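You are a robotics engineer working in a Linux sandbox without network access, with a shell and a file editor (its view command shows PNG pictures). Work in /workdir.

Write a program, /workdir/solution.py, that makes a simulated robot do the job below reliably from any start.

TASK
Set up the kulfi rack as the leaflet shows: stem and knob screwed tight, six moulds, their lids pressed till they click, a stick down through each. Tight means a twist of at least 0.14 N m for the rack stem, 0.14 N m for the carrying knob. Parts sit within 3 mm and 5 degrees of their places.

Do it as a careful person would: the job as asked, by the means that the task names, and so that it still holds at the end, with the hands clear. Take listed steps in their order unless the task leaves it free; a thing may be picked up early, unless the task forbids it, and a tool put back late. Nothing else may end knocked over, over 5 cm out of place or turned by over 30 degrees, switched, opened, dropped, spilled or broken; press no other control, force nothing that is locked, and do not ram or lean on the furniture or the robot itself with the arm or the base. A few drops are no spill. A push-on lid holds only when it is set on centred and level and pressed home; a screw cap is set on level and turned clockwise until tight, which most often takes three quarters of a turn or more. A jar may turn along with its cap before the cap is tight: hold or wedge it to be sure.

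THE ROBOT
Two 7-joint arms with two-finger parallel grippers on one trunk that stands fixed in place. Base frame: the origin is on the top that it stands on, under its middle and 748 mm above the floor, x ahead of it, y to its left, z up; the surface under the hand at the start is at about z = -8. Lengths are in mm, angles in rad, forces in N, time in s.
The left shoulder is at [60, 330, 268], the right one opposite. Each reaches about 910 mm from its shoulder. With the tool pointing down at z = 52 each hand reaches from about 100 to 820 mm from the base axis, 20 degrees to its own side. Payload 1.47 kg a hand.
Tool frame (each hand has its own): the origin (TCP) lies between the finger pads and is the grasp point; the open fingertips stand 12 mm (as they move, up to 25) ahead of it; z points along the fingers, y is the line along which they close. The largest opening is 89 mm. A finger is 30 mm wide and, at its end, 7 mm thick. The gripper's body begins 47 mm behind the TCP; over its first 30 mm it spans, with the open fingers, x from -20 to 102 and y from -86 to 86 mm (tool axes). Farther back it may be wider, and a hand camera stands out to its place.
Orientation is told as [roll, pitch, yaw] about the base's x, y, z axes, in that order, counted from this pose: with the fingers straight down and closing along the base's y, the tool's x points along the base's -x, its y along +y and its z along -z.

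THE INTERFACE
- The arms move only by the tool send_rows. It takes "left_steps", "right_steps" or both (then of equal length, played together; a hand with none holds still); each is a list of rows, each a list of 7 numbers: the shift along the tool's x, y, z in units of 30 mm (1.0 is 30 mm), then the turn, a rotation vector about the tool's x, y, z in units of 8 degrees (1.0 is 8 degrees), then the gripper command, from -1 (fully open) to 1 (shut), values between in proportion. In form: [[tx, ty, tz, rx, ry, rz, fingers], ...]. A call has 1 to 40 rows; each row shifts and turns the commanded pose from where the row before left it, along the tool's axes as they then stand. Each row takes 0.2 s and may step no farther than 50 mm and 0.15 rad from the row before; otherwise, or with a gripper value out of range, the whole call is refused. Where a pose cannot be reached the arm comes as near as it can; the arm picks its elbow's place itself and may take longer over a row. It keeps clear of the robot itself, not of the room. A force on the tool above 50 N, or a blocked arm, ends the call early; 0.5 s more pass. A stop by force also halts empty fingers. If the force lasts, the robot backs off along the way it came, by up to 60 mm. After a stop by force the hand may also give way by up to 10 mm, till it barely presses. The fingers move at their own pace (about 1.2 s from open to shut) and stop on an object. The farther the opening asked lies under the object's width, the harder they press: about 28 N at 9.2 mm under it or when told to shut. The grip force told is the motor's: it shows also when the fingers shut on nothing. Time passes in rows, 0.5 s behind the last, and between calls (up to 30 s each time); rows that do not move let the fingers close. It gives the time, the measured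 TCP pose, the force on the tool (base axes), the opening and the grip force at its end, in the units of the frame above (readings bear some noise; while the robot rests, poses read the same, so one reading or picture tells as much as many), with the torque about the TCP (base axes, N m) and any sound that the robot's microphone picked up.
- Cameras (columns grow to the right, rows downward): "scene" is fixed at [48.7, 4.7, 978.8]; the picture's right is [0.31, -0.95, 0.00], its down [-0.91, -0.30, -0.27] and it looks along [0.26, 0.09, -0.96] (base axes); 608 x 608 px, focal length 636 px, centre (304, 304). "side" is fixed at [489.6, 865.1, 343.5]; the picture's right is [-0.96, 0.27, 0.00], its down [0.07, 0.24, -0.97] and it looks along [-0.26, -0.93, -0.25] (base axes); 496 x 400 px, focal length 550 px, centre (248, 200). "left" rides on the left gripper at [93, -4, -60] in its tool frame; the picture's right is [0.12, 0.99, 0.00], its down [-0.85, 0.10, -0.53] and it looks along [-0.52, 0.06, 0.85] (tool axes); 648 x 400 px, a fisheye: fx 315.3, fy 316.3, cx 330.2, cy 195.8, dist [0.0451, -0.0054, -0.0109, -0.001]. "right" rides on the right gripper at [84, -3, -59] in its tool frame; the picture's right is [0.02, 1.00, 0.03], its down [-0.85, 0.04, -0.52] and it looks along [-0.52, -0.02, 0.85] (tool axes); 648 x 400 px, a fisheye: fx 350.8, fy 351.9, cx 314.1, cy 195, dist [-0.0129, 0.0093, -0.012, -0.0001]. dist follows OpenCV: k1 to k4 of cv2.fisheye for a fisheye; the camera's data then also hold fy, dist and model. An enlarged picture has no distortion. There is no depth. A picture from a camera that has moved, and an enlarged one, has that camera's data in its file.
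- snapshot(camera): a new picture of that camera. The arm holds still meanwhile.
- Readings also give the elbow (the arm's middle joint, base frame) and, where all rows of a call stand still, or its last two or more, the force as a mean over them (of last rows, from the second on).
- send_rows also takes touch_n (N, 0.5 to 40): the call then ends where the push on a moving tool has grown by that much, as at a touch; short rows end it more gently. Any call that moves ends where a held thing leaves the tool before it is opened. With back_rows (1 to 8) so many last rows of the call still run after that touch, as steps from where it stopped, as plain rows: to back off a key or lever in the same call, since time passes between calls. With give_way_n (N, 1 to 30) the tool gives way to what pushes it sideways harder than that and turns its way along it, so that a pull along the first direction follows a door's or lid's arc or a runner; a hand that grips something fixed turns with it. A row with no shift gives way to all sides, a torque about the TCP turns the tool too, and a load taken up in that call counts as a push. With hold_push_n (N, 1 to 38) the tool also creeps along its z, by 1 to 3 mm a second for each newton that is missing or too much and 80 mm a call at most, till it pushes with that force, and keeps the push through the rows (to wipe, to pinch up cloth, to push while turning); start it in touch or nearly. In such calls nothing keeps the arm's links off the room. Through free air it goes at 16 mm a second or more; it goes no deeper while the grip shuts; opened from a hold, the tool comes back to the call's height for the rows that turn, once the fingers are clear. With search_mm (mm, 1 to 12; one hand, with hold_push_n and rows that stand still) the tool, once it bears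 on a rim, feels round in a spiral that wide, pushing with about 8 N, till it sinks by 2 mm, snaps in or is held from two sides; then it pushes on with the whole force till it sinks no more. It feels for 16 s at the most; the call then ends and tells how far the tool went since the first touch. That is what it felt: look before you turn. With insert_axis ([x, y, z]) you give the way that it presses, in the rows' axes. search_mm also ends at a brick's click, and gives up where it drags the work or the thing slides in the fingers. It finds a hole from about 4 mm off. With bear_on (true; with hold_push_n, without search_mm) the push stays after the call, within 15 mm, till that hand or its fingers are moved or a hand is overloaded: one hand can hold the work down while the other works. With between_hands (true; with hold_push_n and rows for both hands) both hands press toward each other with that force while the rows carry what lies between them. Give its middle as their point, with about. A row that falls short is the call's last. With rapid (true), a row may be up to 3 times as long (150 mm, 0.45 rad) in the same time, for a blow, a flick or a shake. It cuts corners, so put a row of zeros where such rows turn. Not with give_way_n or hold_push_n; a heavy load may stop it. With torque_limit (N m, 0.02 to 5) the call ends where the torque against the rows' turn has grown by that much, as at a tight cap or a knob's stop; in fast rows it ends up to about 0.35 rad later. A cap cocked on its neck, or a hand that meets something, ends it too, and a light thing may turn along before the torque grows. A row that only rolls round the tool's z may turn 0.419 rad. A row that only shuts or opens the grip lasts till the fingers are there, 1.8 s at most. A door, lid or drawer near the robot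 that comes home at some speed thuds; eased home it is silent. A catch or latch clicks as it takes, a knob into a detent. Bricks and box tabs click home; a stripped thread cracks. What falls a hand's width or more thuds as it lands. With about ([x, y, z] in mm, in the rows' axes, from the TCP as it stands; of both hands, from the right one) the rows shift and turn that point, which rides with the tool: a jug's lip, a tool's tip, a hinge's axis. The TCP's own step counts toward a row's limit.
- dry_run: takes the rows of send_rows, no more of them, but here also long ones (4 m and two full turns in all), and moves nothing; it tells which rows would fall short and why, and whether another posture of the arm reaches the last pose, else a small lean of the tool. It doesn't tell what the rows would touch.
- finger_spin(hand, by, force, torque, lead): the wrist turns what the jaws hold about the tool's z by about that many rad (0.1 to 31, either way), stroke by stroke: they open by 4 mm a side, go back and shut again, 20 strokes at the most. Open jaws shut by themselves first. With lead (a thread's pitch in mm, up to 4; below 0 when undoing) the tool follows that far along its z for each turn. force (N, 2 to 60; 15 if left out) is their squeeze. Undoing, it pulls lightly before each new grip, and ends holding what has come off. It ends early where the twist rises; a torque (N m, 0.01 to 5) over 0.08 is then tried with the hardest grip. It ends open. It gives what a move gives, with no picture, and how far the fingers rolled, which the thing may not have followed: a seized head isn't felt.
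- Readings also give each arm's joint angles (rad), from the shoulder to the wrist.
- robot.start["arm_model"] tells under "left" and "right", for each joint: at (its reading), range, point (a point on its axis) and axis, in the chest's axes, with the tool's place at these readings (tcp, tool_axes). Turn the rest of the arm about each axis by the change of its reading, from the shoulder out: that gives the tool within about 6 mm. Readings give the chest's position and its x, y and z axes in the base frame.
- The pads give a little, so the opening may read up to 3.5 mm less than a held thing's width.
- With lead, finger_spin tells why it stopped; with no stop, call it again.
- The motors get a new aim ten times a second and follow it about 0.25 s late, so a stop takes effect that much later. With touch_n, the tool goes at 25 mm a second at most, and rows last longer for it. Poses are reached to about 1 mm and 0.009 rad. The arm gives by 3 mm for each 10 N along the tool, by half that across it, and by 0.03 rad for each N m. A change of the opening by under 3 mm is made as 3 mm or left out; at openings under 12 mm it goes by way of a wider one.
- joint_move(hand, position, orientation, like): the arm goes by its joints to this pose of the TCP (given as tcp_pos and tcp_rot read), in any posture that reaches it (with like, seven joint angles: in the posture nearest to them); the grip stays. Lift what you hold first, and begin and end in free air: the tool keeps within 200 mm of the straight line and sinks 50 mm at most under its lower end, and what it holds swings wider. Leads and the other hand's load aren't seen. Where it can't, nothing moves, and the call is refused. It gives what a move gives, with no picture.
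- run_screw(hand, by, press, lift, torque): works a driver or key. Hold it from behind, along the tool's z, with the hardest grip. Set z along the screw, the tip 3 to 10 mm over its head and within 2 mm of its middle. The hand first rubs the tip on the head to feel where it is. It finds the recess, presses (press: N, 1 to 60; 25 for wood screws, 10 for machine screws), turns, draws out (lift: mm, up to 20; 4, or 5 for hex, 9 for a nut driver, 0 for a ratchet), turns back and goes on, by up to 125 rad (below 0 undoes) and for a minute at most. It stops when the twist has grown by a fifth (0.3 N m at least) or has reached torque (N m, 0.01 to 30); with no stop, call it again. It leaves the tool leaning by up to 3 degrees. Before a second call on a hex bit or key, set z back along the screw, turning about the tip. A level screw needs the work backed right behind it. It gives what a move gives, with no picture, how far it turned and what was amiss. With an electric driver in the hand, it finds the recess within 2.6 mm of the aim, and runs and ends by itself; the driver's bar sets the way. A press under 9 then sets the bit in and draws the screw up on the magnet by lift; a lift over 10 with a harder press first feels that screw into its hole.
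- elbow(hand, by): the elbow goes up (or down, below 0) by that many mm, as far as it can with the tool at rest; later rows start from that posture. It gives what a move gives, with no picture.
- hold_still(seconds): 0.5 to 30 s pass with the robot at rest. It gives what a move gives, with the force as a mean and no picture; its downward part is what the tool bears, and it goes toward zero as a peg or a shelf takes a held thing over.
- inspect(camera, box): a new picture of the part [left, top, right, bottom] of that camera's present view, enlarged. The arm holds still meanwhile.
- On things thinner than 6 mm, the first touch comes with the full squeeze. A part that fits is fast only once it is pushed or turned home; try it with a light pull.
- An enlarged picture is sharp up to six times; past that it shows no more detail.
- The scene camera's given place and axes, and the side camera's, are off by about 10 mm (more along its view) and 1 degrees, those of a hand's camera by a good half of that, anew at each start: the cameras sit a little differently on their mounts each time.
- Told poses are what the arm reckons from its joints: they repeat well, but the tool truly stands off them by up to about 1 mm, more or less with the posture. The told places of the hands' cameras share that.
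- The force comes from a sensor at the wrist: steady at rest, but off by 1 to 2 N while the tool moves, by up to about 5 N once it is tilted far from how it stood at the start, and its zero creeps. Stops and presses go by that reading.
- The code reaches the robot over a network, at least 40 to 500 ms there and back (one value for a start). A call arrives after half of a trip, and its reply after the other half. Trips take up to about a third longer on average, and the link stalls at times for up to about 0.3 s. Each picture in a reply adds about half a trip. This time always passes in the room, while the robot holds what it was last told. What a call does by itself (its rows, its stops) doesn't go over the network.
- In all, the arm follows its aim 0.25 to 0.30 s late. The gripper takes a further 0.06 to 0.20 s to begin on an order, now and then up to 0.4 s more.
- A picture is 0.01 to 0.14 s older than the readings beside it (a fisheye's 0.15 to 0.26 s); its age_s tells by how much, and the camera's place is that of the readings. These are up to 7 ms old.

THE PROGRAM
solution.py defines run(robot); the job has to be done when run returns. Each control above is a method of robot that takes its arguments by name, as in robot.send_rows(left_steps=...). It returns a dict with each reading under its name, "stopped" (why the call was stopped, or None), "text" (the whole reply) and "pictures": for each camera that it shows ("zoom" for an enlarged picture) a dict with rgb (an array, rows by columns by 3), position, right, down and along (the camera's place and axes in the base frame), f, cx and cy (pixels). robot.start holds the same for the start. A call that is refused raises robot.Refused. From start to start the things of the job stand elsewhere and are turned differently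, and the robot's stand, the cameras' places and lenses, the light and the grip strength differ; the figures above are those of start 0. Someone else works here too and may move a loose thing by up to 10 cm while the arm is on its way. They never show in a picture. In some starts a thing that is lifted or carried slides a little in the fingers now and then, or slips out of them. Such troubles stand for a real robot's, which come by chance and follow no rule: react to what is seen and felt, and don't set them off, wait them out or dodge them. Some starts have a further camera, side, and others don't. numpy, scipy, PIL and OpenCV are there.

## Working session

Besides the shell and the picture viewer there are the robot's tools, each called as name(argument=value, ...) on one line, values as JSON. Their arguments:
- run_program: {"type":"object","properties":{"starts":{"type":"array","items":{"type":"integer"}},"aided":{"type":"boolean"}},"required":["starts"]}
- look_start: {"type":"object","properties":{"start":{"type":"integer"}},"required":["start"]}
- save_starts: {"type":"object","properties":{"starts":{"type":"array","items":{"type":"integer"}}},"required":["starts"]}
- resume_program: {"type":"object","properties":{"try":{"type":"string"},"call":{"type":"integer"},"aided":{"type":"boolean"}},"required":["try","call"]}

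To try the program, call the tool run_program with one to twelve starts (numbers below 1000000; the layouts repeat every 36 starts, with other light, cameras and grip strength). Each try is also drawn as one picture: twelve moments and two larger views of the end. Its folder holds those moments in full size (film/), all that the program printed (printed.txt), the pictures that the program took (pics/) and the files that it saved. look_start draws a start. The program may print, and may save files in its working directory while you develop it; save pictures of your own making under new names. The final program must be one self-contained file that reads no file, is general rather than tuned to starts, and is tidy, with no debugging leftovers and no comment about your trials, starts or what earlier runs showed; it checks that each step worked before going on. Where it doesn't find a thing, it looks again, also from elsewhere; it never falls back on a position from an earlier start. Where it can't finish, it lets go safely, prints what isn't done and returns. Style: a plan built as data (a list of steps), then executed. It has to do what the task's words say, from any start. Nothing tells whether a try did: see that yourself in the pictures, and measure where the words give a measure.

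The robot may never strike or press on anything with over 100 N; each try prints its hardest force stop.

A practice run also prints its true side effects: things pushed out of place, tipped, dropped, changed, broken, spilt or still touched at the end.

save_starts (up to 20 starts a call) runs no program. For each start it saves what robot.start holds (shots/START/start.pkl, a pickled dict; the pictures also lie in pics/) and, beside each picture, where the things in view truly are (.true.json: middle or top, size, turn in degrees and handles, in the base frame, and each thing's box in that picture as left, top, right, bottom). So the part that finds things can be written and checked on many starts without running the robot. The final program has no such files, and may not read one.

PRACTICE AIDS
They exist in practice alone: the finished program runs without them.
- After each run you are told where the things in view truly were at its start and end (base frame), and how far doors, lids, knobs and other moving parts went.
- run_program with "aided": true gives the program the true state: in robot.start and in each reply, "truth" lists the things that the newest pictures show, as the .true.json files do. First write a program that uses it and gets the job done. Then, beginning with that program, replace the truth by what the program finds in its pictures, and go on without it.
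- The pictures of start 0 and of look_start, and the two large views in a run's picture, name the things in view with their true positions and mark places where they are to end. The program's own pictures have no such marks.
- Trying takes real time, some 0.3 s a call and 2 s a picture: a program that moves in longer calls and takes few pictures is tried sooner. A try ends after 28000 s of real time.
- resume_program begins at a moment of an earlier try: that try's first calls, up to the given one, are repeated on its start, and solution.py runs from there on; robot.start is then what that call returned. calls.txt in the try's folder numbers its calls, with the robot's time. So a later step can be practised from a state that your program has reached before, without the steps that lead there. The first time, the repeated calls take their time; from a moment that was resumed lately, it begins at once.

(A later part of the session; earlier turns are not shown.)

```bash
cd /workdir && grep -n "set lid 1 on" -A8 runs/022_start70/printed.txt | cut -c1-170 | head -70
```

```text
192:set lid 1 on: dropped 6
193-   examine lid [374.5  26.   86.9] tilt 7.4 moved [-3.6 -1.5 -7.6] share 0.43 False
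194-survey [ 332.8 -143.9   27.5] None left ['lid']
195-   examine lid [ 295.2 -135.3   15.7] tilt 0.3 moved [-0.5 -0.2 -0.3] share 0.85 True
196-  pick left [ 295.3 -135.3   37.7] lean 0.00 open 62
197-   examine lid [ 295.1 -135.1   15.5] tilt 0.1 moved [-0.2  0.3 -0.2] share 0.90 True
198-   rack [331.3 -14.5   6.7] [ 0.   0.3 43.6] share 0.50
199-DROP lid late [389.4  35.2 142.2] [(' stem', [469.0, -134.0, 19.0], 87)]
200:set lid 1 on: dropped 5
201-   examine lid [382.7  27.7  99.3] tilt 25.0 moved [ 0.8 -1.3  4.7] share 0.86 True
202-  aside left [378.1  29.6 121.3] lean 0.26 open 62
203-   examine lid [382.8  27.6  99.5] tilt 25.1 moved [ 0.1 -0.1  0.1] share 0.80 True
204-survey [362.  186.5  27.5] None left ['lid']
205-   examine lid [362.  186.1  15.2] tilt 0.7 moved [-0.1 -0.4 -0.8] share 0.86 True
206-  pick left [ 421.6 -145.6   38.7] lean 0.00 open 62
207-   examine lid [ 419.9 -149.9   15.6] tilt 0.0 moved [-1.6 -4.2 -1.1] share 0.83 True
208-survey [ 419.9 -149.9   27.5] None left ['lid']
--
210:set lid 1 on: the fingers met something on their way to the lid
211-  pick left [ 420.2 -150.7   37. ] lean 0.00 open 62
212-   examine lid [ 419.7 -150.4   15.7] tilt 0.1 moved [-0.4  0.1  0.7] share 0.85 True
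213-survey [ 419.7 -150.4   27.5] None left ['lid']
214-   examine lid [ 419.4 -150.9   15.3] tilt 0.8 moved [-0.2 -0.1 -0.6] share 0.85 True
215:set lid 1 on: the fingers met something on their way to the lid
216-  pick left [ 419.6 -151.2   37.3] lean 0.00 open 62
217-   examine lid [ 419.5 -150.9   15.6] tilt 0.0 moved [-0.   0.1  0.3] share 0.88 True
218-survey [ 419.5 -150.9   27.5] None left ['lid']
219-   examine lid [ 419.4 -151.5   15.3] tilt 0.7 moved [-0.2 -0.1 -0.7] share 0.86 True
220:set lid 1 on: the fingers met something on their way to the lid
221-  pick left [ 419.7 -151.6   37.4] lean 0.00 open 62
222-   examine lid [ 419.5 -151.2   15.8] tilt 0.1 moved [-0.   0.4  0.4] share 0.89 True
223-survey [ 419.5 -151.2   27.5] None left ['lid']
224-   examine lid [ 419.6 -151.5   15.2] tilt 0.7 moved [-0.3 -0.2 -0.8] share 0.85 True
225:set lid 1 on: the fingers met something on their way to the lid
226:FAILED set lid 1 on
227-  pick left [ 419.8 -151.6   37.2] lean 0.00 open 62
228-   examine lid [ 419.5 -151.4   15.4] tilt 0.1 moved [-0.1  0.2  0.3] share 0.88 True
229-survey [ 419.5 -151.4   27.5] None left ['lid']
230-   examine lid [ 419.4 -151.3   15.1] tilt 0.7 moved [-0.3 -0.2 -0.9] share 0.85 True
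231-set lid 2 on: the fingers met something on their way to the lid
232-  pick left [ 419.7 -151.4   37.1] lean 0.00 open 62
233-   examine lid [ 419.5 -151.5   15.8] tilt 0.1 moved [-0.  -0.1  0.7] share 0.85 True
234-survey [ 419.5 -151.5   27.5] None left ['lid']
```

```bash
cd /workdir && for s in 64 67 70 71; do echo "== $s"; awk '/DROP stem/,/FAILED set the stem/' runs/022_start$s/printed.txt | grep -v "^survey" | cut -c1-150 | head -24; done
```

```text
== 64
DROP stem early [523.7 -53.3 172.4] [(' stem', [568.0, -10.0, 2.0], 87)]
set the stem on: dropped 8
   examine stem [316.7  55.9 103.5] tilt 0.1 moved [1.7 2.1 1.9] share 0.27 False
   examine stem [502.8 -73.9  58.4] tilt 0.2 moved [ 0.8 -5.6  1.6] share 0.13 False
   fallen stem False [319.2 -36.   11.3] [0.8 0.6 0. ] score 0.06 True
   fallen stem True [ 508.5 -129.9   14. ] [-0.3  0.9  0.1] score 0.07 False
   fallen stem True [518.9  42.7  21.4] [ 0.1 -1.  -0.1] score 0.07 False
   fallen stem True [569.4  85.4  23.1] [ 0.1 -1.  -0.3] score 0.07 False
   fallen stem True [447.1 -64.8  14.7] [0.9 0.4 0.1] score 0.07 False
   fallen stem True [574.2 -21.4  39.1] [-0.  -1.   0.1] score 0.07 True
   fallen stem False [  98.5 -273.8    3.1] [1.  0.1 0. ] score 0.08 False
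   fallen stem False [132.4 350.2   2.8] [-0.  1.  0.] score 0.07 True
   fallen stem False [132.7 365.    3.6] [0.  1.  0.1] score 0.07 True
   fallen stem False [ 98.9 273.6   0.6] [1.  0.  0.1] score 0.07 False
   fallen stem False [  98.5 -279.9    0.7] [ 1. -0.  0.] score 0.09 False
   fallen stem False [ 86.1 271.8  -1.6] [-1.  -0.   0.1] score 0.08 False
   fallen stem False [285.5 685.5   3.7] [1. 0. 0.] score 0.07 True
   fallen stem False [-55.7 259.5   2.8] [0.2 1.  0.1] score 0.07 True
   fallen stem False [-49.3 327.8   1.1] [-0. -1.  0.] score 0.07 True
   fallen stem False [778.8 451.    2.7] [-0.2 -1.   0.1] score 0.07 False
   fallen stem False [ 769.7 -368.     0.8] [-0.2 -1.   0.1] score 0.07 False
   fallen stem False [-69.   91.6  -3.6] [ 0. -1.  0.] score 0.06 True
   fallen stem False [ 86.4 271.9  -1.2] [-1.  -0.   0.1] score 0.07 False
   fallen stem False [132.7 308.4   2.4] [ 0. -1.  0.] score 0.07 True
== 67
DROP stem early [ 475.5 -195.4  184. ] [(' stem', [524.0, -145.0, 9.0], 87)]
set the stem on: dropped 8
   examine stem [261.1 -96.2 115.1] tilt 0.6 moved [ 1.2 -2.7 -0.8] share 0.27 False
   examine stem [ 474.8 -167.4   63.8] tilt 0.8 moved [-2.4  2.6 -3.7] share 0.14 False
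   fallen stem False [518.7 -70.6  19.5] [ 0.2 -1.   0.1] score 0.07 False
   fallen stem True [ 470.3 -166.    86.7] [-0.   0.1  1. ] score 0.07 True
   fallen stem False [  93.3 -279.     8.4] [ 0.4 -0.9  0. ] score 0.07 False
   fallen stem False [ 88.6 275.9   7. ] [-1.   0.1  0. ] score 0.07 False
   fallen stem False [  93.3 -279.2    6.7] [ 0.4 -0.9  0. ] score 0.07 False
   fallen stem False [ 462.4 -158.    16. ] [-0.8 -0.5  0.1] score 0.07 False
   fallen stem False [ 132.4 -297.2    3.4] [0.  1.  0.1] score 0.07 False
   fallen stem False [  77.3 -227.4    7.4] [ 0.2 -1.   0. ] score 0.06 False
   fallen stem False [149.1 299.5   8. ] [-1.  -0.3  0. ] score 0.06 False
  #177 REFUSED joint_move it found no way there; nothing moved
  #178 REFUSED joint_move it found no way there; nothing moved
  #179 REFUSED joint_move it found no way there; nothing moved
  #179 REFUSED joint_move it found no way there; nothing moved
  #180 REFUSED joint_move it found no way there; nothing moved
  #181 REFUSED joint_move it found no way there; nothing moved
   fallen stem False [-67.8 491.3   7.3] [-1.  -0.3  0. ] score 0.10 False
   fallen stem False [ 31.2 377.    9.1] [1.  0.  0.1] score 0.07 False
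   fallen stem False [ 130.9 -296.9    3.7] [0.  1.  0.1] score 0.06 False
   fallen stem False [627.6 339.6   6.9] [ 0.2 -1.   0. ] score 0.06 False
   fallen stem False [638.5 295.5   6.8] [ 0.2 -1.   0.1] score 0.06 False
== 70
DROP stem early [540.4 -84.8 180.9] [(' stem', [469.0, -134.0, 19.0], 87)]
set the stem on: dropped 8
   examine stem [325.3 -12.  120. ] tilt 2.3 moved [-5.4  0.2  5.3] share 0.31 False
   examine stem [533.  -82.   65.2] tilt 0.5 moved [-1.1  1.  -2.7] share 0.11 False
   fallen stem False [ 468.9 -134.5   19.3] [-0.9  0.4  0. ] score 0.13 False
   fallen stem True [539.3 -94.7  57.2] [-0.   0.5 -0.9] score 0.11 False
   fallen stem True [505.3  39.5  25.3] [ 0.1 -1.  -0.2] score 0.08 False
   fallen stem True [ 443.5 -130.2   54.8] [-0.3  0.4 -0.9] score 0.08 False
   fallen stem True [538.2 -83.2  87.5] [-0. -0.  1.] score 0.07 True
   fallen stem True [541.  -71.2  56.3] [-0.1 -0.4 -0.9] score 0.07 False
   fallen stem False [ 131.8 -321.7    7.2] [ 0. -1.  0.] score 0.11 False
   fallen stem False [ 131.  -321.3    7.5] [-0.   1.   0.1] score 0.10 False
   fallen stem False [-24.2 262.3  10.7] [0.9 0.3 0. ] score 0.08 True
   fallen stem False [ 28.1 275.6   8.7] [1.  0.1 0. ] score 0.08 False
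   fallen stem False [  83.6 -269.     8.1] [ 1.  0. -0.] score 0.08 False
   fallen stem False [109.3 342.6  10.8] [ 1.  -0.   0.1] score 0.08 False
   fallen stem False [194.1 336.5  17.8] [-1.   0.1  0. ] score 0.07 True
   fallen stem False [ 84.6 275.9  10.1] [-1.   0.1  0.1] score 0.07 False
   fallen stem False [131.8 320.2   7.5] [ 0. -1.  0.] score 0.09 True
   examine stem [134.9 322.8   6.8] tilt 88.2 moved [ 3.4  2.5 -0.9] share 0.13 False
   fallen stem False [ 131.1 -320.7    6.1] [-0.   1.   0.1] score 0.08 False
   fallen stem False [130.9 326.1   6.3] [-0.  1.  0.] score 0.08 False
   fallen stem False [  84.4 -277.5    8.4] [-1.  -0.1  0. ] score 0.07 False
   fallen stem False [ 28.3 275.7   8.7] [1.  0.1 0. ] score 0.07 False
== 71
DROP stem early [ 522.6 -162.3  176.9] [(' stem', [558.0, -99.0, 8.0], 87)]
set the stem on: dropped 8
   examine stem [301.4 -40.1 114.4] tilt 1.9 moved [-1.3 -2.   2.8] share 0.31 False
   examine stem [ 503.8 -171.2   66.4] tilt 1.3 moved [-0.   3.   2.2] share 0.19 False
   fallen stem True [ 507.7 -173.    40.4] [-0.5 -0.1 -0.9] score 0.08 False
   fallen stem True [ 503.3 -159.6   50.7] [-0.1 -0.5 -0.8] score 0.08 False
   fallen stem True [ 503.  -174.    83.6] [ 0. -0.  1.] score 0.07 True
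   fallen stem True [ 559.1 -107.5   40.1] [-0.1  1.   0. ] score 0.06 True
   fallen stem True [480.1 -60.8  24.1] [-0.  -1.  -0.1] score 0.06 False
   fallen stem True [563.7 -99.7  18.9] [-0.1  1.   0.3] score 0.06 False
   fallen stem False [563.9 -97.7   7.6] [-0.2  1.   0.1] score 0.09 False
   fallen stem False [  89.3 -284.3    7.6] [ 0.5 -0.9  0. ] score 0.08 False
   fallen stem False [  99.9 -278.8    7.7] [ 0.3 -1.   0.1] score 0.08 False
   fallen stem False [ 92.1 330.8   9.2] [1.  0.1 0.1] score 0.08 False
   fallen stem False [-12.8 206.7   5.6] [0. 1. 0.] score 0.06 True
   fallen stem False [ 118.  -390.3    6.9] [-0.  1.  0.] score 0.06 False
   fallen stem False [ 117.2 -389.9    7. ] [-0.  1.  0.] score 0.06 False
   fallen stem False [113.2 308.    7.5] [ 0. -1.  0.] score 0.06 False
   fallen stem False [213.7 576.2   8.1] [-1. -0.  0.] score 0.11 True
   examine stem [213.5 577.5   8.3] tilt 87.5 moved [-0.2  0.7  0.2] share 0.05 False
   fallen stem False [250.5 577.    6.7] [-1.  -0.1  0. ] score 0.10 True
   examine stem [250.6 576.2   6.5] tilt 88.5 moved [ 0.1  0.2 -0.1] share 0.04 False
   fallen stem False [327.5 578.8   8.5] [1. 0. 0.] score 0.10 True
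   examine stem [327.6 576.8   8.1] tilt 87.6 moved [ 0.  -2.8 -0.5] share 0.05 False
```

```bash
cd /workdir && cat src/b_view.py | sed -n 1,205p; cat w/t39.py w/t38.py w/cases.py 2>/dev/null
```

```text
# ---------------------------------------------------------------- pictures

class View:
    """A picture with its lens, its place in the base frame and the fingers that stand in it."""

    def __init__(self, picture, correction=np.eye(4), fingers=()):
        axes = np.array([picture["right"], picture["down"], picture["along"]], float).T
        self.told = frame(Rotation.from_matrix(axes).as_matrix(), picture["position"])
        self.pose, self.fingers = self.told @ correction, list(fingers)
        self.rgb = np.asarray(picture["rgb"], np.float32)
        self.size = np.array(self.rgb.shape[1::-1])
        self.focal = np.array([picture["f"], picture.get("fy", picture["f"])], float)
        self.centre = np.array([picture["cx"], picture["cy"]], float) - 0.5
        self.fisheye = picture.get("model") == "fisheye"
        self.dist = np.array(picture.get("dist", np.zeros(4)), float)
        self.smooth = cv2.GaussianBlur(self.rgb, (0, 0), 1.0)
        self.heed, self.fields = np.ones(self.rgb.shape[:2], np.float32), {}

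    @property
    def eye(self):
        return self.pose[:3, 3]

    def lens(self, local):
        """Pixels of points given in the camera's own frame."""
        if self.fisheye:
            radius = np.maximum(norm(local[..., :2]), 1e-9)
            angle = np.arctan2(radius, local[..., 2])
            bend = np.polyval([*self.dist[::-1], 1.0], np.minimum(angle, 1.3) ** 2)
            flat = local[..., :2] * (angle * bend / radius)[..., None]
        else:
            flat = local[..., :2] / np.maximum(local[..., 2:], 1e-3)
        return self.centre + self.focal * flat

    def project(self, points):
        return self.lens(carry(inverse(self.pose), points))

    def rays(self, pixels):
        flat = (np.asarray(pixels, float) - self.centre) / self.focal
        depth = np.ones(flat.shape[:-1])
        if self.fisheye:
            angle = bent = np.maximum(norm(flat), 1e-9)
            for _ in range(6):
                angle = bent / np.polyval([*self.dist[::-1], 1.0], angle ** 2)
            depth = bent / np.tan(angle)
        return unit(np.concatenate([flat, depth[..., None]], -1)) @ self.pose[:3, :3].T

    def at_height(self, pixels, z):
        rays = self.rays(pixels)
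        return self.eye + rays * ((z - self.eye[2]) / rays[..., 2])[..., None]

    def shows(self, pixels, border=4):
        return np.all((pixels >= border) & (pixels < self.size - border), -1)

    def sample(self, pixels, image=None):
        """Colours at an array of pixels shaped (rows, columns, 2)."""
        image = self.smooth if image is None else image
        pixels = np.clip(pixels, -50, 5000).astype(np.float32)
        return cv2.remap(image, pixels, None, cv2.INTER_LINEAR, borderMode=cv2.BORDER_REPLICATE)

    def disregard(self, points):
        """Leave the picture's rim and the outlines along some points out of its edges."""
        pixels, self.fields = self.project(points), {}
        heed = np.pad(np.ones_like(self.heed)[1:-1, 1:-1], 1)
        heed[tuple(np.round(pixels[self.shows(pixels)]).astype(int).T[::-1])] = 0
        self.heed = cv2.erode(heed, np.ones((5, 5)))

    def edges(self, blur):
        """The edge field at some blur, less its mean round each pixel, so that grain and stripes count for nothing."""
        blur = max(0.7, round(2 * blur) / 2)
        if blur not in self.fields:
            edges = edge_field(self.smooth, blur, 1.5, self.heed)
            edges -= cv2.GaussianBlur(edges, (0, 0), 5 * blur)
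            self.fields[blur] = np.pad(edges[1:-1, 1:-1], ((1,), (1,), (0,)))
        return self.fields[blur]

    def from_above(self, centre, span):
        """The picture as if the camera looked straight down, with a pixel to the mm at the centre's height."""
        steps = np.arange(-span, span + 1.0)
        pixels = self.project(centre + steps[:, None] * EX - steps[:, None, None] * EY)
        x, y, z = self.eye - centre
        flat = View({"rgb": self.sample(pixels, self.rgb) * self.shows(pixels, 0)[..., None],
                     "position": self.eye, "right": EX, "down": -EY, "along": -EZ,
                     "f": z, "cx": span + 0.5 + x, "cy": span + 0.5 - y})
        flat.heed = self.sample(pixels, self.heed)
        return flat


def edge_field(image, blur, floor=2.5, heed=1.0):
    """Edge direction at each pixel as a doubled angle, fading out where edges are weak."""
    gx = cv2.Sobel(image, cv2.CV_32F, 1, 0, scale=1 / 8)
    gy = cv2.Sobel(image, cv2.CV_32F, 0, 1, scale=1 / 8)
    xx, yy, xy = (gx * gx).mean(2), (gy * gy).mean(2), (gx * gy).mean(2)
    energy = xx + yy
    level = cv2.dilate(energy, np.ones((3, 3))) + floor ** 2
    return cv2.GaussianBlur(np.dstack([xx - yy, 2 * xy]) * (heed / level)[..., None], (0, 0), blur)


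def doubled(normals):
    return np.stack([normals[..., 0] ** 2 - normals[..., 1] ** 2, 2 * normals[..., 0] * normals[..., 1]], -1)


def trace(view, local, points, tangents):
    """Pixels and unit normals of model edges; local takes the model into the camera's frame."""
    pixels = view.lens(placed(local, points))
    way = unit(view.lens(placed(local, points + 0.1 * tangents)) - pixels)
    return pixels, np.stack([-way[..., 1], way[..., 0]], -1)


def slide_scores(edges, pixels, normals, reach):
    """How well an outline lies on an edge field, for each shift of up to reach pixels."""
    low = np.floor(pixels.min(0)).astype(int)
    spot = np.round(pixels - low).astype(int)
    stamp = np.zeros((*(spot.max(0) + 1)[::-1], 2), np.float32)
    np.add.at(stamp, (spot[:, 1], spot[:, 0]), doubled(normals) / len(spot))
    window = cv2.warpAffine(edges, np.float32([[1, 0, reach - low[0]], [0, 1, reach - low[1]]]),
                            (stamp.shape[1] + 2 * reach, stamp.shape[0] + 2 * reach))
    return cv2.matchTemplate(window, stamp, cv2.TM_CCORR)


def best_slide(edges, pixels, normals, reach, zooms):
    """How each point of an outline moves when it is zoomed and shifted to lie best on an edge field."""
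    growths = [(zoom - 1) * (pixels - pixels.mean(0)) for zoom in zooms]
    scores = np.array([slide_scores(edges, pixels + growth, normals, reach) for growth in growths])
    k, row, column = np.unravel_index(scores.argmax(), scores.shape)
    return growths[k] + (column - reach, row - reach)


def nearest_edges(view, pixels, normals, reach):
    """For each outline point, the offset along its normal to the likeliest edge, and a weight."""
    half = int(np.ceil(reach)) + 2
    steps = np.arange(-half, half + 1.0)
    line = pixels[:, None] + steps[:, None] * normals[:, None]
    side = 1.5 * np.stack([normals[:, 1], -normals[:, 0]], -1)[:, None]
    before, middle, after = (view.sample(line + k * side) for k in (-1, 0, 1))
    mean = (before + middle + after) / 3
    across = norm(mean[:, 2:] - mean[:, :-2]) / 2
    askew = norm(after - before)[:, 2:-2] / 3
    left, peak, right = across[:, :-2], across[:, 1:-1], across[:, 2:]
    offsets = steps[2:-2] + np.clip(0.5 * (right - left) / np.maximum(2 * peak - left - right, 1e-6), -0.5, 0.5)
    is_edge = (peak >= left) & (peak > right) & (peak > 2.0) & (askew < 0.5 * peak)
    merit = is_edge * np.sqrt(peak) * np.exp(-2 * (offsets / reach) ** 2)
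    pick = np.arange(len(pixels)), merit.argmax(1)
    return offsets[pick], is_edge[pick] * peak[pick] / (peak[pick] + 4.0)


def support(pixels, normals, met):
    """How well an outline is met all round: the geometric mean of the shares that are met on its four sides."""
    spokes = pixels - pixels.mean(0)
    axes = np.linalg.eigh(spokes.T @ spokes)[1]
    facing = np.abs(normals @ axes).argmax(1)
    sides = 2 * facing + ((spokes @ axes)[np.arange(len(facing)), facing] > 0)
    return float(np.prod((np.bincount(sides, met, 4) + 0.3) / (np.bincount(sides, None, 4) + 1)) ** 0.25)


def fit_edges(sights, spread, slide=0.0, zooms=(1,), start=0.0, reaches=(2.5, 1.8, 1.2, 0.8, 0.6, 0.6)):
    """Fit parameters so that model edges lie on picture edges.

    A sight is (view, outline, local): outline(eye) gives the model's visible edge points and tangents,
    local(x) takes the model into the camera's frame. spread is each parameter's expected size, slide how
    far (mm) each outline is first searched for, in each of the zooms. Gives x and each sight's support.
    """
    spread = np.asarray(spread, float)
    x = np.zeros(len(spread)) + start
    shares = [0.0] * len(sights)
    for reach in ((None,) if slide else ()) + tuple(reaches):
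        matches = []
        for index, (view, outline, local) in enumerate(sights):
            pose = local(x)
            points, tangents = outline(inverse(pose)[:3, 3])
            pixels, normals = trace(view, pose, points, tangents)
            seen = view.shows(pixels)
            if seen.sum() < 12:
                shares[index] = 0.0
                continue
            points, pixels, normals = points[seen], pixels[seen], normals[seen]
            per_mm = view.focal[0] / norm(carry(pose, points.mean(0)))
            if reach is None:
                edges = edge_field(view.smooth, max(1.0, 0.5 * per_mm))
                offsets = np.sum(normals * best_slide(edges, pixels, normals, int(slide * per_mm) + 1, zooms), 1)
                weights, tolerance = np.ones(len(points)), 3.0 * slide * per_mm
            else:
                offsets, weights = nearest_edges(view, pixels, normals, max(2.0, reach * per_mm))
                tolerance = max(0.5, 0.3 * reach * per_mm)
                shares[index] = support(pixels, normals, (weights > 0) & (np.abs(offsets) < max(0.8, 0.35 * per_mm)))
            matches.append((view, local, points, pixels + offsets[:, None] * normals, normals, weights,
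                            np.full(len(points), tolerance)))
        if not matches:
            break

        def misses(values):
            return np.concatenate([np.sum((view.lens(carry(local(values), points)) - goals) * normals, 1)
                                   for view, local, points, goals, normals, _, _ in matches])

        weights, tolerance = (np.concatenate([match[k] for match in matches]) for k in (5, 6))
        miss = misses(x)
        slopes = np.array([(misses(x + 1e-3 * step) - miss) / 1e-3 for step in np.diag(spread)]).T
        change = np.zeros(len(x))
        for _ in range(6):
            trust = weights / (1 + ((miss + slopes @ change) / tolerance) ** 2) / 9.0
            change = -np.linalg.solve(slopes.T @ (slopes * trust[:, None]) + np.eye(len(x)),
                                      slopes.T @ (miss * trust) + x / spread)
        x = x + change * spread
    return x, shares
from t38 import *
CASES=[('020_start43',110,122,'stem'),('020_start66',703,715,'stick'),('021_start42',344,356,'mould'),('021_start55',331,345,'mould'),('021_start42',665,677,'stick'),('020_start62',660,705,'stick'),
('020_start43',44,95,'mould'),('020_start66',44,90,'mould'),('020_start62',44,90,'mould'),('020_start90',44,91,'mould'),('019_start4',44,94,'mould'),('020_start90',355,367,'mould')]
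import os
if os.path.exists('cases.py'): exec(open('cases.py').read())
def load(i):
    run,a,b,kind=CASES[i]; w,looks,T=case(run,a,b); T=[t for t in T if t['name']==NAMES[kind]]
    w.loose=[p for p in w.loose if not (p.kind==kind and (p.tilt>0.6 or kind=='stem'))]
    if a>100 and w.parts(kind): w.loose.remove(min(w.parts(kind),key=lambda p:norm(p.middle-looks[0][1])))
    return w,looks,T,kind
if __name__=='__main__':
  for i in map(int,sys.argv[1:]):
    w,looks,T,kind=load(i); t0=time.time()
    V=[v for v,_ in looks]; places=[c for _,c in looks]
    for v in V: v.disregard(w.outlines(v.eye))
    for leaning in (0,1):
      t0=time.time(); F=[f for f in fallen(V,w,kind,places,leaning) if f[1]]; print('##',i,CASES[i],[(t['centre'],t['tilt']) for t in T],len(F),'%.0fs'%(time.time()-t0)); shown=[]; hit=0
      for s,p in F:
        if any(norm(p.middle-q.middle)<6 and abs(p.pose[:3,2]@q.pose[:3,2])>0.95 for q in shown): continue
        shown.append(p); n=sum(norm(p.middle-q.middle)<6 for _,q in F); ok=any(norm(p.middle-t['centre'])<6 for t in T); hit+=ok
        if len(shown)<4 or ok: print('  %.3f'%s,p.middle.round(),p.pose[:3,2],'tilt %.0f'%np.degrees(p.tilt),w.has_room(p,True),n,'TRUE' if ok else '',flush=True)
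      if hit or len(V)>6: break
"""cases for the fallen finder"""
from dev import *
import time
def case(run,a,b):
    P,S,L=loadrun(run); ref=np.cumsum([isinstance(l[2],str) for l in L])
    st=dict(state_before(S,a),hands=S[-1]['hands'])
    if not st['loose']: st=dict([s for s in S if s['tag']=='find the parts'][0],hands=S[-1]['hands'])
    w=mkworld(st); looks=[]; T=[]
    for p in P:
        n=p['call']-ref[p['call']-1]
        if a<=n<=b and not p['zoom'] and p['camera']!='scene':
            v=toview(p,st); looks.append((v,v.eye+330*v.pose[:3,2])); T+=[t for t in p['truth'] if t['tilt']>30 and all(norm(np.array(t['centre'])-u['centre'])>5 for u in T)]
    return w,looks,T
if __name__=='__main__':
  for run in sys.argv[1:]:
    P,S,L=loadrun(run); ref=np.cumsum([isinstance(l[2],str) for l in L]); out=[]
    for p in P:
        if not p['zoom'] and p['camera']!='scene':
            t=[t['name'][-5:] for t in p['truth'] if t.get('tilt',0)>30 and t['name'] in NAMES.values()]
            out.append('%d%s'%(p['call']-ref[p['call']-1],''.join(x.strip()[2] for x in t)))
    print(run,' '.join(out[:70]))
```

```bash
cd /workdir && ls runs/022_start61 runs/022_start61/film; python - <<'E'
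from PIL import Image
import glob
ims=[]
for s in (61,64,65,67,70,71):
    f=sorted(glob.glob(f'runs/022_start{s}/film/*'))[-1]
    im=Image.open(f).convert('RGB'); print(f,im.size); ims.append(im)
w,h=ims[0].size
W=Image.new('RGB',(3*w,2*h))
for i,im in enumerate(ims): W.paste(im,((i%3)*w,(i//3)*h))
W.save('w/ends022.png')
E
```

```text
runs/022_start61:
calls.txt
film
film.png
log.pkl
pics
printed.txt
solution.py

runs/022_start61/film:
00_0s.png
01_69s.png
02_189s.png
03_405s.png
04_704s.png
05_947s.png
06_1363s.png
07_1880s.png
08_2226s.png
09_2600s.png
10_3213s.png
11_3739s.png
runs/022_start61/film/11_3739s.png (640, 400)
runs/022_start64/film/11_2406s.png (640, 400)
runs/022_start65/film/11_2508s.png (640, 400)
runs/022_start67/film/11_2170s.png (640, 400)
runs/022_start70/film/11_1435s.png (640, 400)
runs/022_start71/film/11_2393s.png (640, 400)
```

```bash
cd /workdir && awk '/put stick 1 in: dropped 1/,0' runs/022_start61/printed.txt | grep -v "^survey" | grep -v "fallen.*False$" | cut -c1-170 | tail -95
```

```text
(no output)
```

View /workdir/w/ends022.png

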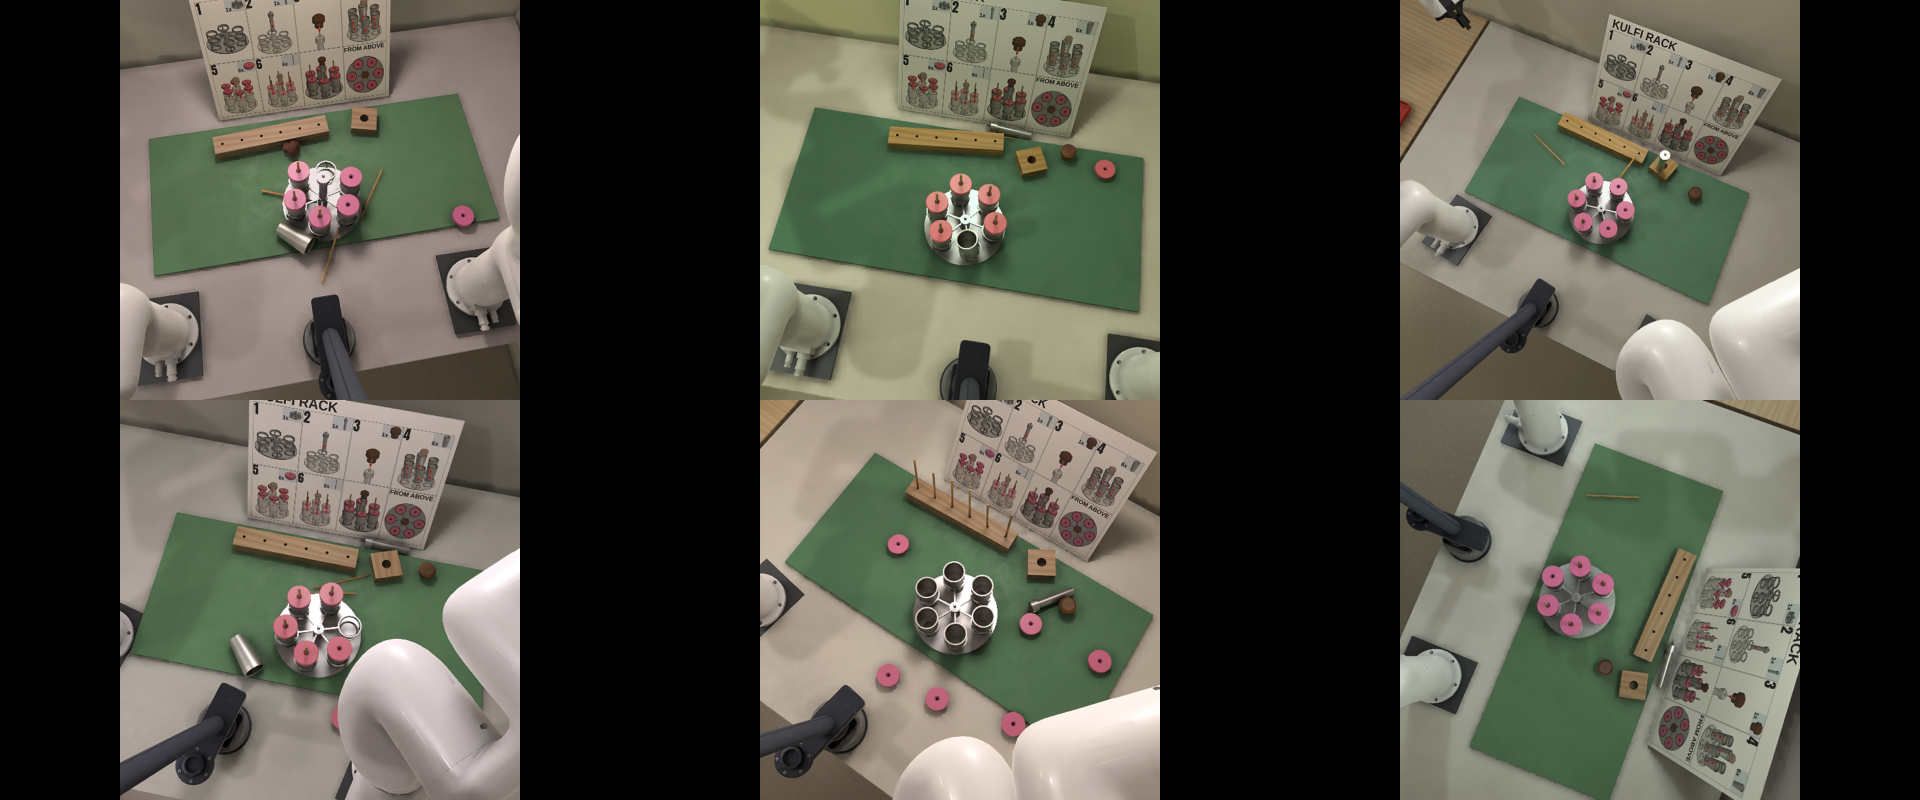

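```bash
cd /workdir && awk '/put stick 1 in: dropped 1/,0' runs/022_start61/printed.txt | grep -v "^survey" | grep -v "fallen.*False$" | grep -v '^\s*$' | cut -c1-170 | tail -85
```

```text
put stick 4 in: the stick has slipped out
   examine stick [253.6 -80.1  76.7] tilt 2.1 moved [-3.1  3.5 -0.1] share 0.18 False
   examine stick [491.8 -51.   71.7] tilt 1.7 moved [-1.   3.5 -0.1] share 0.20 False
   examine stick [487.4  -5.9  71.7] tilt 1.1 moved [-2.4 -0.1 -0. ] share 0.24 False
   examine stick [488.5  38.   71.5] tilt 4.6 moved [ 7.5 -6.8 -0.4] share 0.29 False
   examine stick [482.3  90.3  71.6] tilt 2.4 moved [ 2.4  4.9 -0.1] share 0.25 False
   examine stick [477.7 133.5  71.7] tilt 1.3 moved [ 0.5 -2.6 -0. ] share 0.23 False
   examine stick [478.2 181.8  71.6] tilt 4.1 moved [ 9.2  1.2 -0.3] share 0.21 False
   fallen stick False [ 299.8 -162.1    4.3] [ 0.8 -0.6 -0. ] score 0.19 True
   examine stick [ 299.3 -162.1    4.2] tilt 90.5 moved [-0.8 -0.3 -0.3] share 0.78 True
   fallen stick False [326.9  40.    7.9] [0.4 0.9 0. ] score 0.09 True
  pick right [ 344.8 -195.8   28.8] lean 1.50 open 19
   examine stick [ 299.5 -161.6    4.7] tilt 89.8 moved [-0.6  0.3  0.9] share 0.89 True
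  #1570 t=3165.6 send_rows ['stopped in row 1 (right hand): the force on the tool passed its limit at 50 N (the readings are from after the stop); the commanded pose is n
   examine stick [491.7 -51.2  71.6] tilt 1.9 moved [-1.3  3.6 -0.1] share 0.25 False
   examine stick [488.8  -6.   71.7] tilt 0.3 moved [ 0.6 -0.3  0. ] share 0.20 False
   examine stick [488.5  37.8  71.5] tilt 4.6 moved [ 7.5 -6.8 -0.3] share 0.29 False
   examine stick [482.4  90.3  71.6] tilt 2.5 moved [ 2.5  5.  -0.1] share 0.18 False
   examine stick [473.5 135.6  71.5] tilt 3.9 moved [-8.3  2.  -0.3] share 0.26 False
   examine stick [473.4 182.5  71.7] tilt 0.8 moved [-0.8  1.9 -0. ] share 0.10 False
   fallen stick False [ 304.2 -156.4    4.2] [-0.8  0.6 -0. ] score 0.20 True
   examine stick [ 304.3 -156.3    4. ] tilt 90.3 moved [0.3 0.3 0. ] share 0.83 True
put stick 4 in: the fingers missed the stick
  pick right [ 347.8 -191.5   28.6] lean 1.50 open 19
   examine stick [ 304.2 -155.9    4.6] tilt 89.7 moved [-0.3  0.1  0.3] share 0.87 True
   examine stick [491.4 -51.4  71.7] tilt 1.7 moved [-1.8  3.  -0.1] share 0.21 False
   examine stick [488.5  -5.4  71.7] tilt 0.5 moved [-0.1  0.9  0. ] share 0.24 False
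   examine stick [488.2  37.9  71.6] tilt 4.3 moved [ 6.9 -6.6 -0.3] share 0.29 False
   examine stick [483.2  90.8  71.6] tilt 3.3 moved [ 4.2  6.1 -0.2] share 0.18 False
   examine stick [476.6 135.5  71.6] tilt 1.5 moved [-1.9  2.2 -0. ] share 0.22 False
   examine stick [469.7 182.4  71.5] tilt 3.9 moved [-8.6  1.7 -0.3] share 0.18 False
   fallen stick False [ 302.4 -159.1    4. ] [ 0.8 -0.6  0. ] score 0.21 True
   examine stick [ 302.3 -159.2    4.1] tilt 89.4 moved [-0.3 -0.4  0.1] share 0.76 True
put stick 4 in: the fingers missed the stick
FAILED put stick 4 in
  pick right [ 347.1 -192.7   28.6] lean 1.50 open 19
   examine stick [ 302.4 -158.9    4.5] tilt 89.9 moved [-0.2 -0.1 -0. ] share 0.86 True
  #1661 t=3369.2 send_rows ['stopped in row 1 (right hand): the held thing left the tool; the commanded pose is now the measured one']
   examine stick [491.5 -51.4  71.7] tilt 1.8 moved [-1.6  3.1 -0.1] share 0.22 False
   examine stick [487.4  -5.8  71.7] tilt 1.1 moved [-2.4  0.  -0. ] share 0.26 False
   examine stick [488.5  38.   71.5] tilt 4.6 moved [ 7.5 -6.7 -0.4] share 0.29 False
   examine stick [482.2  90.3  71.6] tilt 2.4 moved [ 2.2  5.  -0.1] share 0.19 False
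   examine stick [478.5 135.6  71.7] tilt 1.4 moved [ 2.1  2.2 -0. ] share 0.18 False
   examine stick [473.7 182.5  71.7] tilt 0.7 moved [-0.1  1.9 -0. ] share 0.10 False
   fallen stick False [ 304.9 -156.1    4. ] [ 0.8 -0.6  0. ] score 0.20 True
   examine stick [ 305.  -156.1    4. ] tilt 89.6 moved [-0.2 -0.3 -0.1] share 0.78 True
put stick 5 in: the fingers missed the stick
  pick right [ 350.3 -188.8   28.6] lean 1.50 open 19
   examine stick [ 305.1 -155.8    4.4] tilt 89.8 moved [-0.1 -0.1  0.1] share 0.89 True
   examine stick [491.7 -51.3  71.7] tilt 1.7 moved [-1.3  3.2 -0.1] share 0.25 False
   examine stick [488.6  -5.6  71.7] tilt 0.3 moved [0.1 0.5 0. ] share 0.25 False
   examine stick [484.9  40.9  71.7] tilt 0.1 moved [0. 0. 0.] share 0.24 False
   examine stick [482.1  90.3  71.6] tilt 2.3 moved [ 1.9  4.9 -0.1] share 0.18 False
   examine stick [473.7 135.6  71.5] tilt 3.7 moved [-7.8  2.3 -0.3] share 0.23 False
   examine stick [473.7 182.5  71.7] tilt 0.6 moved [-0.1  1.8 -0. ] share 0.11 False
   fallen stick False [ 306.5 -154.7    3.9] [-0.8  0.6 -0. ] score 0.19 True
   examine stick [ 306.4 -154.6    4. ] tilt 90.5 moved [0.3 0.6 0.1] share 0.79 True
put stick 5 in: the fingers missed the stick
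  pick right [ 352.3 -186.8   28.6] lean 1.50 open 19
   examine stick [ 306.4 -154.2    4.5] tilt 89.8 moved [-0.6 -0.2  0.1] share 0.87 True
   examine stick [491.8 -50.9  71.7] tilt 1.7 moved [-0.9  3.7 -0.1] share 0.26 False
   examine stick [488.6  -5.7  71.7] tilt 0.3 moved [-0.   0.4  0. ] share 0.25 False
   examine stick [488.8  37.9  71.5] tilt 4.8 moved [ 8.2 -6.7 -0.4] share 0.27 False
   examine stick [482.4  90.3  71.6] tilt 2.4 moved [ 2.6  4.9 -0.1] share 0.21 False
   examine stick [473.6 135.6  71.5] tilt 3.9 moved [-8.2  2.3 -0.3] share 0.25 False
   examine stick [473.7 182.5  71.7] tilt 0.6 moved [-0.1  1.7 -0. ] share 0.13 False
   fallen stick False [ 305.9 -155.9    3.8] [-0.8  0.5 -0. ] score 0.20 True
   examine stick [ 305.8 -155.6    4. ] tilt 90.5 moved [0.3 0.8 0.1] share 0.80 True
   fallen stick False [ 515.8 -195.5   42.8] [-0.8  0.1  0.6] score 0.07 True
put stick 5 in: the fingers missed the stick
  pick right [ 353.1 -186.    28.6] lean 1.50 open 19
   examine stick [ 305.8 -155.3    4.3] tilt 89.9 moved [-0.4  0.1  0.1] share 0.89 True
  #1797 t=3651.2 send_rows ['stopped in row 1 (right hand): the force on the tool passed its limit at 50 N (the readings are from after the stop); the commanded pose is n
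   examine stick [491.7 -51.3  71.7] tilt 1.7 moved [-1.2  3.2 -0.1] share 0.24 False
   examine stick [487.8  -6.2  71.7] tilt 0.8 moved [-1.5 -0.8 -0. ] share 0.24 False
   examine stick [488.6  38.   71.5] tilt 4.6 moved [ 7.7 -6.5 -0.3] share 0.29 False
   examine stick [482.3  90.3  71.6] tilt 2.4 moved [ 2.3  5.  -0.1] share 0.20 False
   examine stick [473.5 135.7  71.5] tilt 3.9 moved [-8.3  2.3 -0.3] share 0.26 False
   examine stick [473.3 182.3  71.7] tilt 0.8 moved [-0.9  1.7 -0. ] share 0.10 False
   fallen stick False [ 308.9 -151.5    3.6] [-0.8  0.5 -0. ] score 0.20 True
   examine stick [ 308.5 -151.5    3.8] tilt 90.8 moved [-0.3  0.2  0.1] share 0.83 True
put stick 5 in: the fingers missed the stick
FAILED put stick 5 in
== [take the hands clear] call 1836 sim 3739 real 8267 cpu 3068
The kulfi rack is set up.
```

```bash
cd /workdir/w && cat calls.py | head -30; python calls.py 022_start61 1563 1574; python calls.py 022_start61 1612 1620; python calls.py 022_start61 1655 1664; grep -n "def fingertip" -B2 -A28 ../src/d_arm.py
```

```text
import sys,pickle,numpy as np
np.set_printoptions(suppress=True,precision=2,linewidth=200)
log,S=pickle.load(open('/workdir/runs/%s/log.pkl'%sys.argv[1],'rb'))
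base=S[-1]['call']-0 if False else 0
n=int(sys.argv[4]) if len(sys.argv)>4 else 0
for name,k,o in log:
    n+=not isinstance(o,str)
    if not int(sys.argv[2])<=n<=int(sys.argv[3]): continue
    h=k.get('hand') or k.get('camera') or ('left' if 'left_steps' in k else 'right' if 'right_steps' in k else None)
    if isinstance(o,str): print(n,'REFUSED',name,h,np.array(k.get('position')),np.array(k.get('like'))); continue
    if name in('snapshot','inspect','hold_still'): print(n,name,h); continue
    print(n,name[:5],h[0],len(k.get(h+'_steps',[])) or '',k.get('touch_n',''),np.round(o[h+'_tcp_pos'],1),'q',np.array(o[h+'_joint angles']),'w',o[h+'_width'],'F',np.round(o[h+'_ft_force']),('like',np.array(k['like'])) if 'like' in k and np.abs(np.array(k['like'])-o[h+'_joint angles']).max()>0.15 else '',(o['stopped'] or '')[:60])
1563 joint r   [ 344.7 -196.   128.7] q [ 0.45 -0.35 -0.05  2.69  0.07  0.84  1.  ] w 0.0 F [ 1. -2.  2.]  
1564 send_ r 1  [ 344.6 -195.9  128.8] q [ 0.45 -0.35 -0.05  2.69  0.07  0.84  1.  ] w 18.9 F [ 1. -2.  1.]  
1565 send_ r 2  [ 345.3 -196.3   88.9] q [ 0.46 -0.24 -0.05  2.74  0.08  0.69  0.98] w 18.9 F [ 0. -1.  2.]  
1566 hold_still None
1567 inspect right
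1568 send_ r 2  [ 343.7 -194.9   70.4] q [ 0.46 -0.19 -0.04  2.76  0.09  0.6   0.99] w 18.9 F [ 1. -2.  2.]  
1569 send_ r 11 5.0 [ 344.1 -194.6   28. ] q [ 0.47 -0.03 -0.04  2.78  0.14  0.43  0.94] w 18.9 F [ 0. -1.  2.]  
1570 send_ r 1  [ 345.8 -193.1   30. ] q [ 0.47 -0.04 -0.04  2.77  0.14  0.44  0.95] w 0.0 F [ 1. -2.  2.]  stopped in row 1 (right hand): the force on the tool passed 
1571 send_ r 1  [ 345.7 -193.2   29.8] q [ 0.47 -0.04 -0.04  2.77  0.14  0.44  0.95] w 18.9 F [ 0. -2.  1.]  
1572 send_ r 5  [ 344.7 -194.6  129.2] q [ 0.44 -0.36 -0.03  2.7   0.07  0.83  1.01] w 18.9 F [ 1. -2.  1.]  
1573 joint r   [ 282.1 -146.7  272.8] q [ 0.39 -0.82  0.46  2.59 -0.04  1.21  1.43] w 18.9 F [ 0. -2.  1.]  
1574 hold_still None
1612 inspect right
1613 send_ r 2  [ 347.6 -191.3   70.4] q [ 0.46 -0.18 -0.04  2.75  0.1   0.6   1.03] w 18.9 F [ 1. -1.  2.]  
1614 send_ r 11 5.0 [ 347.9 -190.9   26.8] q [ 0.47 -0.02 -0.04  2.76  0.13  0.43  1.  ] w 18.9 F [ 0. -2.  1.]  
1615 send_ r 1  [ 349.6 -190.2   29.5] q [ 0.47 -0.02 -0.04  2.76  0.13  0.44  1.  ] w 0.0 F [ 0. -1.  8.]  
1616 send_ r 1  [ 349.5 -190.2   29.8] q [ 0.47 -0.02 -0.04  2.76  0.13  0.44  1.01] w 18.9 F [ 0. -2.  1.]  
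1617 send_ r 5  [ 347.8 -192.   125.1] q [ 0.44 -0.34 -0.02  2.69  0.06  0.81  1.06] w 18.9 F [ 0. -2.  1.]  
1618 send_ r 1  [ 349.9 -189.3  128.4] q [ 0.45 -0.33 -0.02  2.68  0.07  0.83  1.06] w 18.9 F [ 1. -2.  1.]  
1619 joint r   [ 287.  -140.7  272.1] q [ 0.38 -0.8   0.47  2.57 -0.04  1.2   1.44] w 18.9 F [ 1. -2.  1.]  
1620 hold_still None
1655 joint r   [ 347.3 -192.1  128.8] q [ 0.45 -0.34 -0.04  2.69  0.06  0.83  1.02] w 18.9 F [ 1. -1.  1.]  
1656 send_ r 2  [ 347.4 -193.2   88.9] q [ 0.45 -0.24 -0.03  2.74  0.07  0.67  1.01] w 18.9 F [ 0. -2.  1.]  
1657 hold_still None
1658 inspect right
1659 send_ r 2  [ 346.7 -193.1   70.2] q [ 0.46 -0.18 -0.04  2.75  0.09  0.61  0.99] w 18.9 F [ 1. -1.  1.]  
1660 send_ r 12 5.0 [ 347.5 -193.1   26.5] q [ 0.46 -0.02 -0.04  2.76  0.14  0.44  0.94] w 18.9 F [ 0. -2.  2.]  stopped in row 12 (right hand): the force on the tool change
1661 send_ r 1  [ 349.  -193.4   29.7] q [ 0.46 -0.03 -0.04  2.76  0.14  0.45  0.95] w 0.0 F [ 0. -2.  2.]  stopped in row 1 (right hand): the held thing left the tool;
1662 send_ r 1  [ 349.  -192.7   29.1] q [ 0.46 -0.02 -0.04  2.76  0.14  0.44  0.95] w 18.9 F [ 1. -2.  1.]  
1663 send_ r 5  [ 348.8 -193.4  129.8] q [ 0.43 -0.34 -0.02  2.68  0.07  0.83  1.01] w 18.9 F [ 0. -2.  1.]  
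1664 joint r   [ 284.6 -143.9  273.1] q [ 0.38 -0.81  0.46  2.58 -0.04  1.2   1.43] w 18.9 F [ 1. -2.  1.]  
14-
15-
16:def fingertip(opening):
17-    """How far the fingertips stand ahead of the TCP; the fingers swing on parallel links."""
18-    return np.sqrt(55.0 ** 2 - (opening / 2 - 9) ** 2) - 30
19-
20-
21-def kept_above(pose, opening, floor):
22-    """A tool pose moved till the fingertips stay above a height: across the pads as far as they allow, then up."""
23-    lack = max(0, floor - pose[2, 3] - pose[2, 2] * fingertip(opening) + abs(pose[2, 0]) * FINGER_WIDTH / 2)
24-    across = np.clip(lack / pose[2, 0], -11, 11) if abs(pose[2, 0]) > 0.3 else 0.0
25-    return shift(EZ * (lack - across * pose[2, 0])) @ pose @ shift(EX * across)
26-
27-
28-def hand_balls(opening, camera):
29-    """Balls (x, y, z, radius) in the tool frame that cover the gripper and its camera."""
30-    half, tip = opening / 2, fingertip(opening)
31-    finger = [(x, half + 3.5, tip - back, 4) for x in (-12, -6, 0, 6, 12) for back in (3.5, 10, 17, 24, 32)]
32-    finger += [(x, half + 10, tip - back, 5) for x in (-4, 4) for back in (14, 22, 30)]
33-    finger += [(x, half + out, tip - back, radius) for x in (-6, 6)
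34-               for out, back, radius in ((7, 38, 9), (14, 49, 11), (27, 61, 11))]
35-    finger += [(0, 0.6 * half + 45, tip - 70 - 0.2 * half, 16), (0, 0.3 * half + 42, -74 - 0.4 * half, 14),
36-               (0, 28, -72, 28), (0, 24, -100, 32), (0, 16, -130, 36), (-13, 38, -58, 14), (13, 38, -58, 14)]
37-    finger += [(-50, 7, z, 12) for z in (-88, -99, -110)]
38-    body = [(0, 0, -70, 28), (0, 0, -100, 34), (0, 0, -135, 38), (*(camera + (7, 0, -12)), 21)]
39-    body += [(*(share * (camera + (0, 0, -25)) + (1 - share) * np.array([35, 0, -120])), 10)
40-             for share in (0.2, 0.45, 0.7)]
41-    return np.vstack([finger, np.array(finger) * (1, -1, 1, 1), body])
42-
43-
44-class Arm:
```

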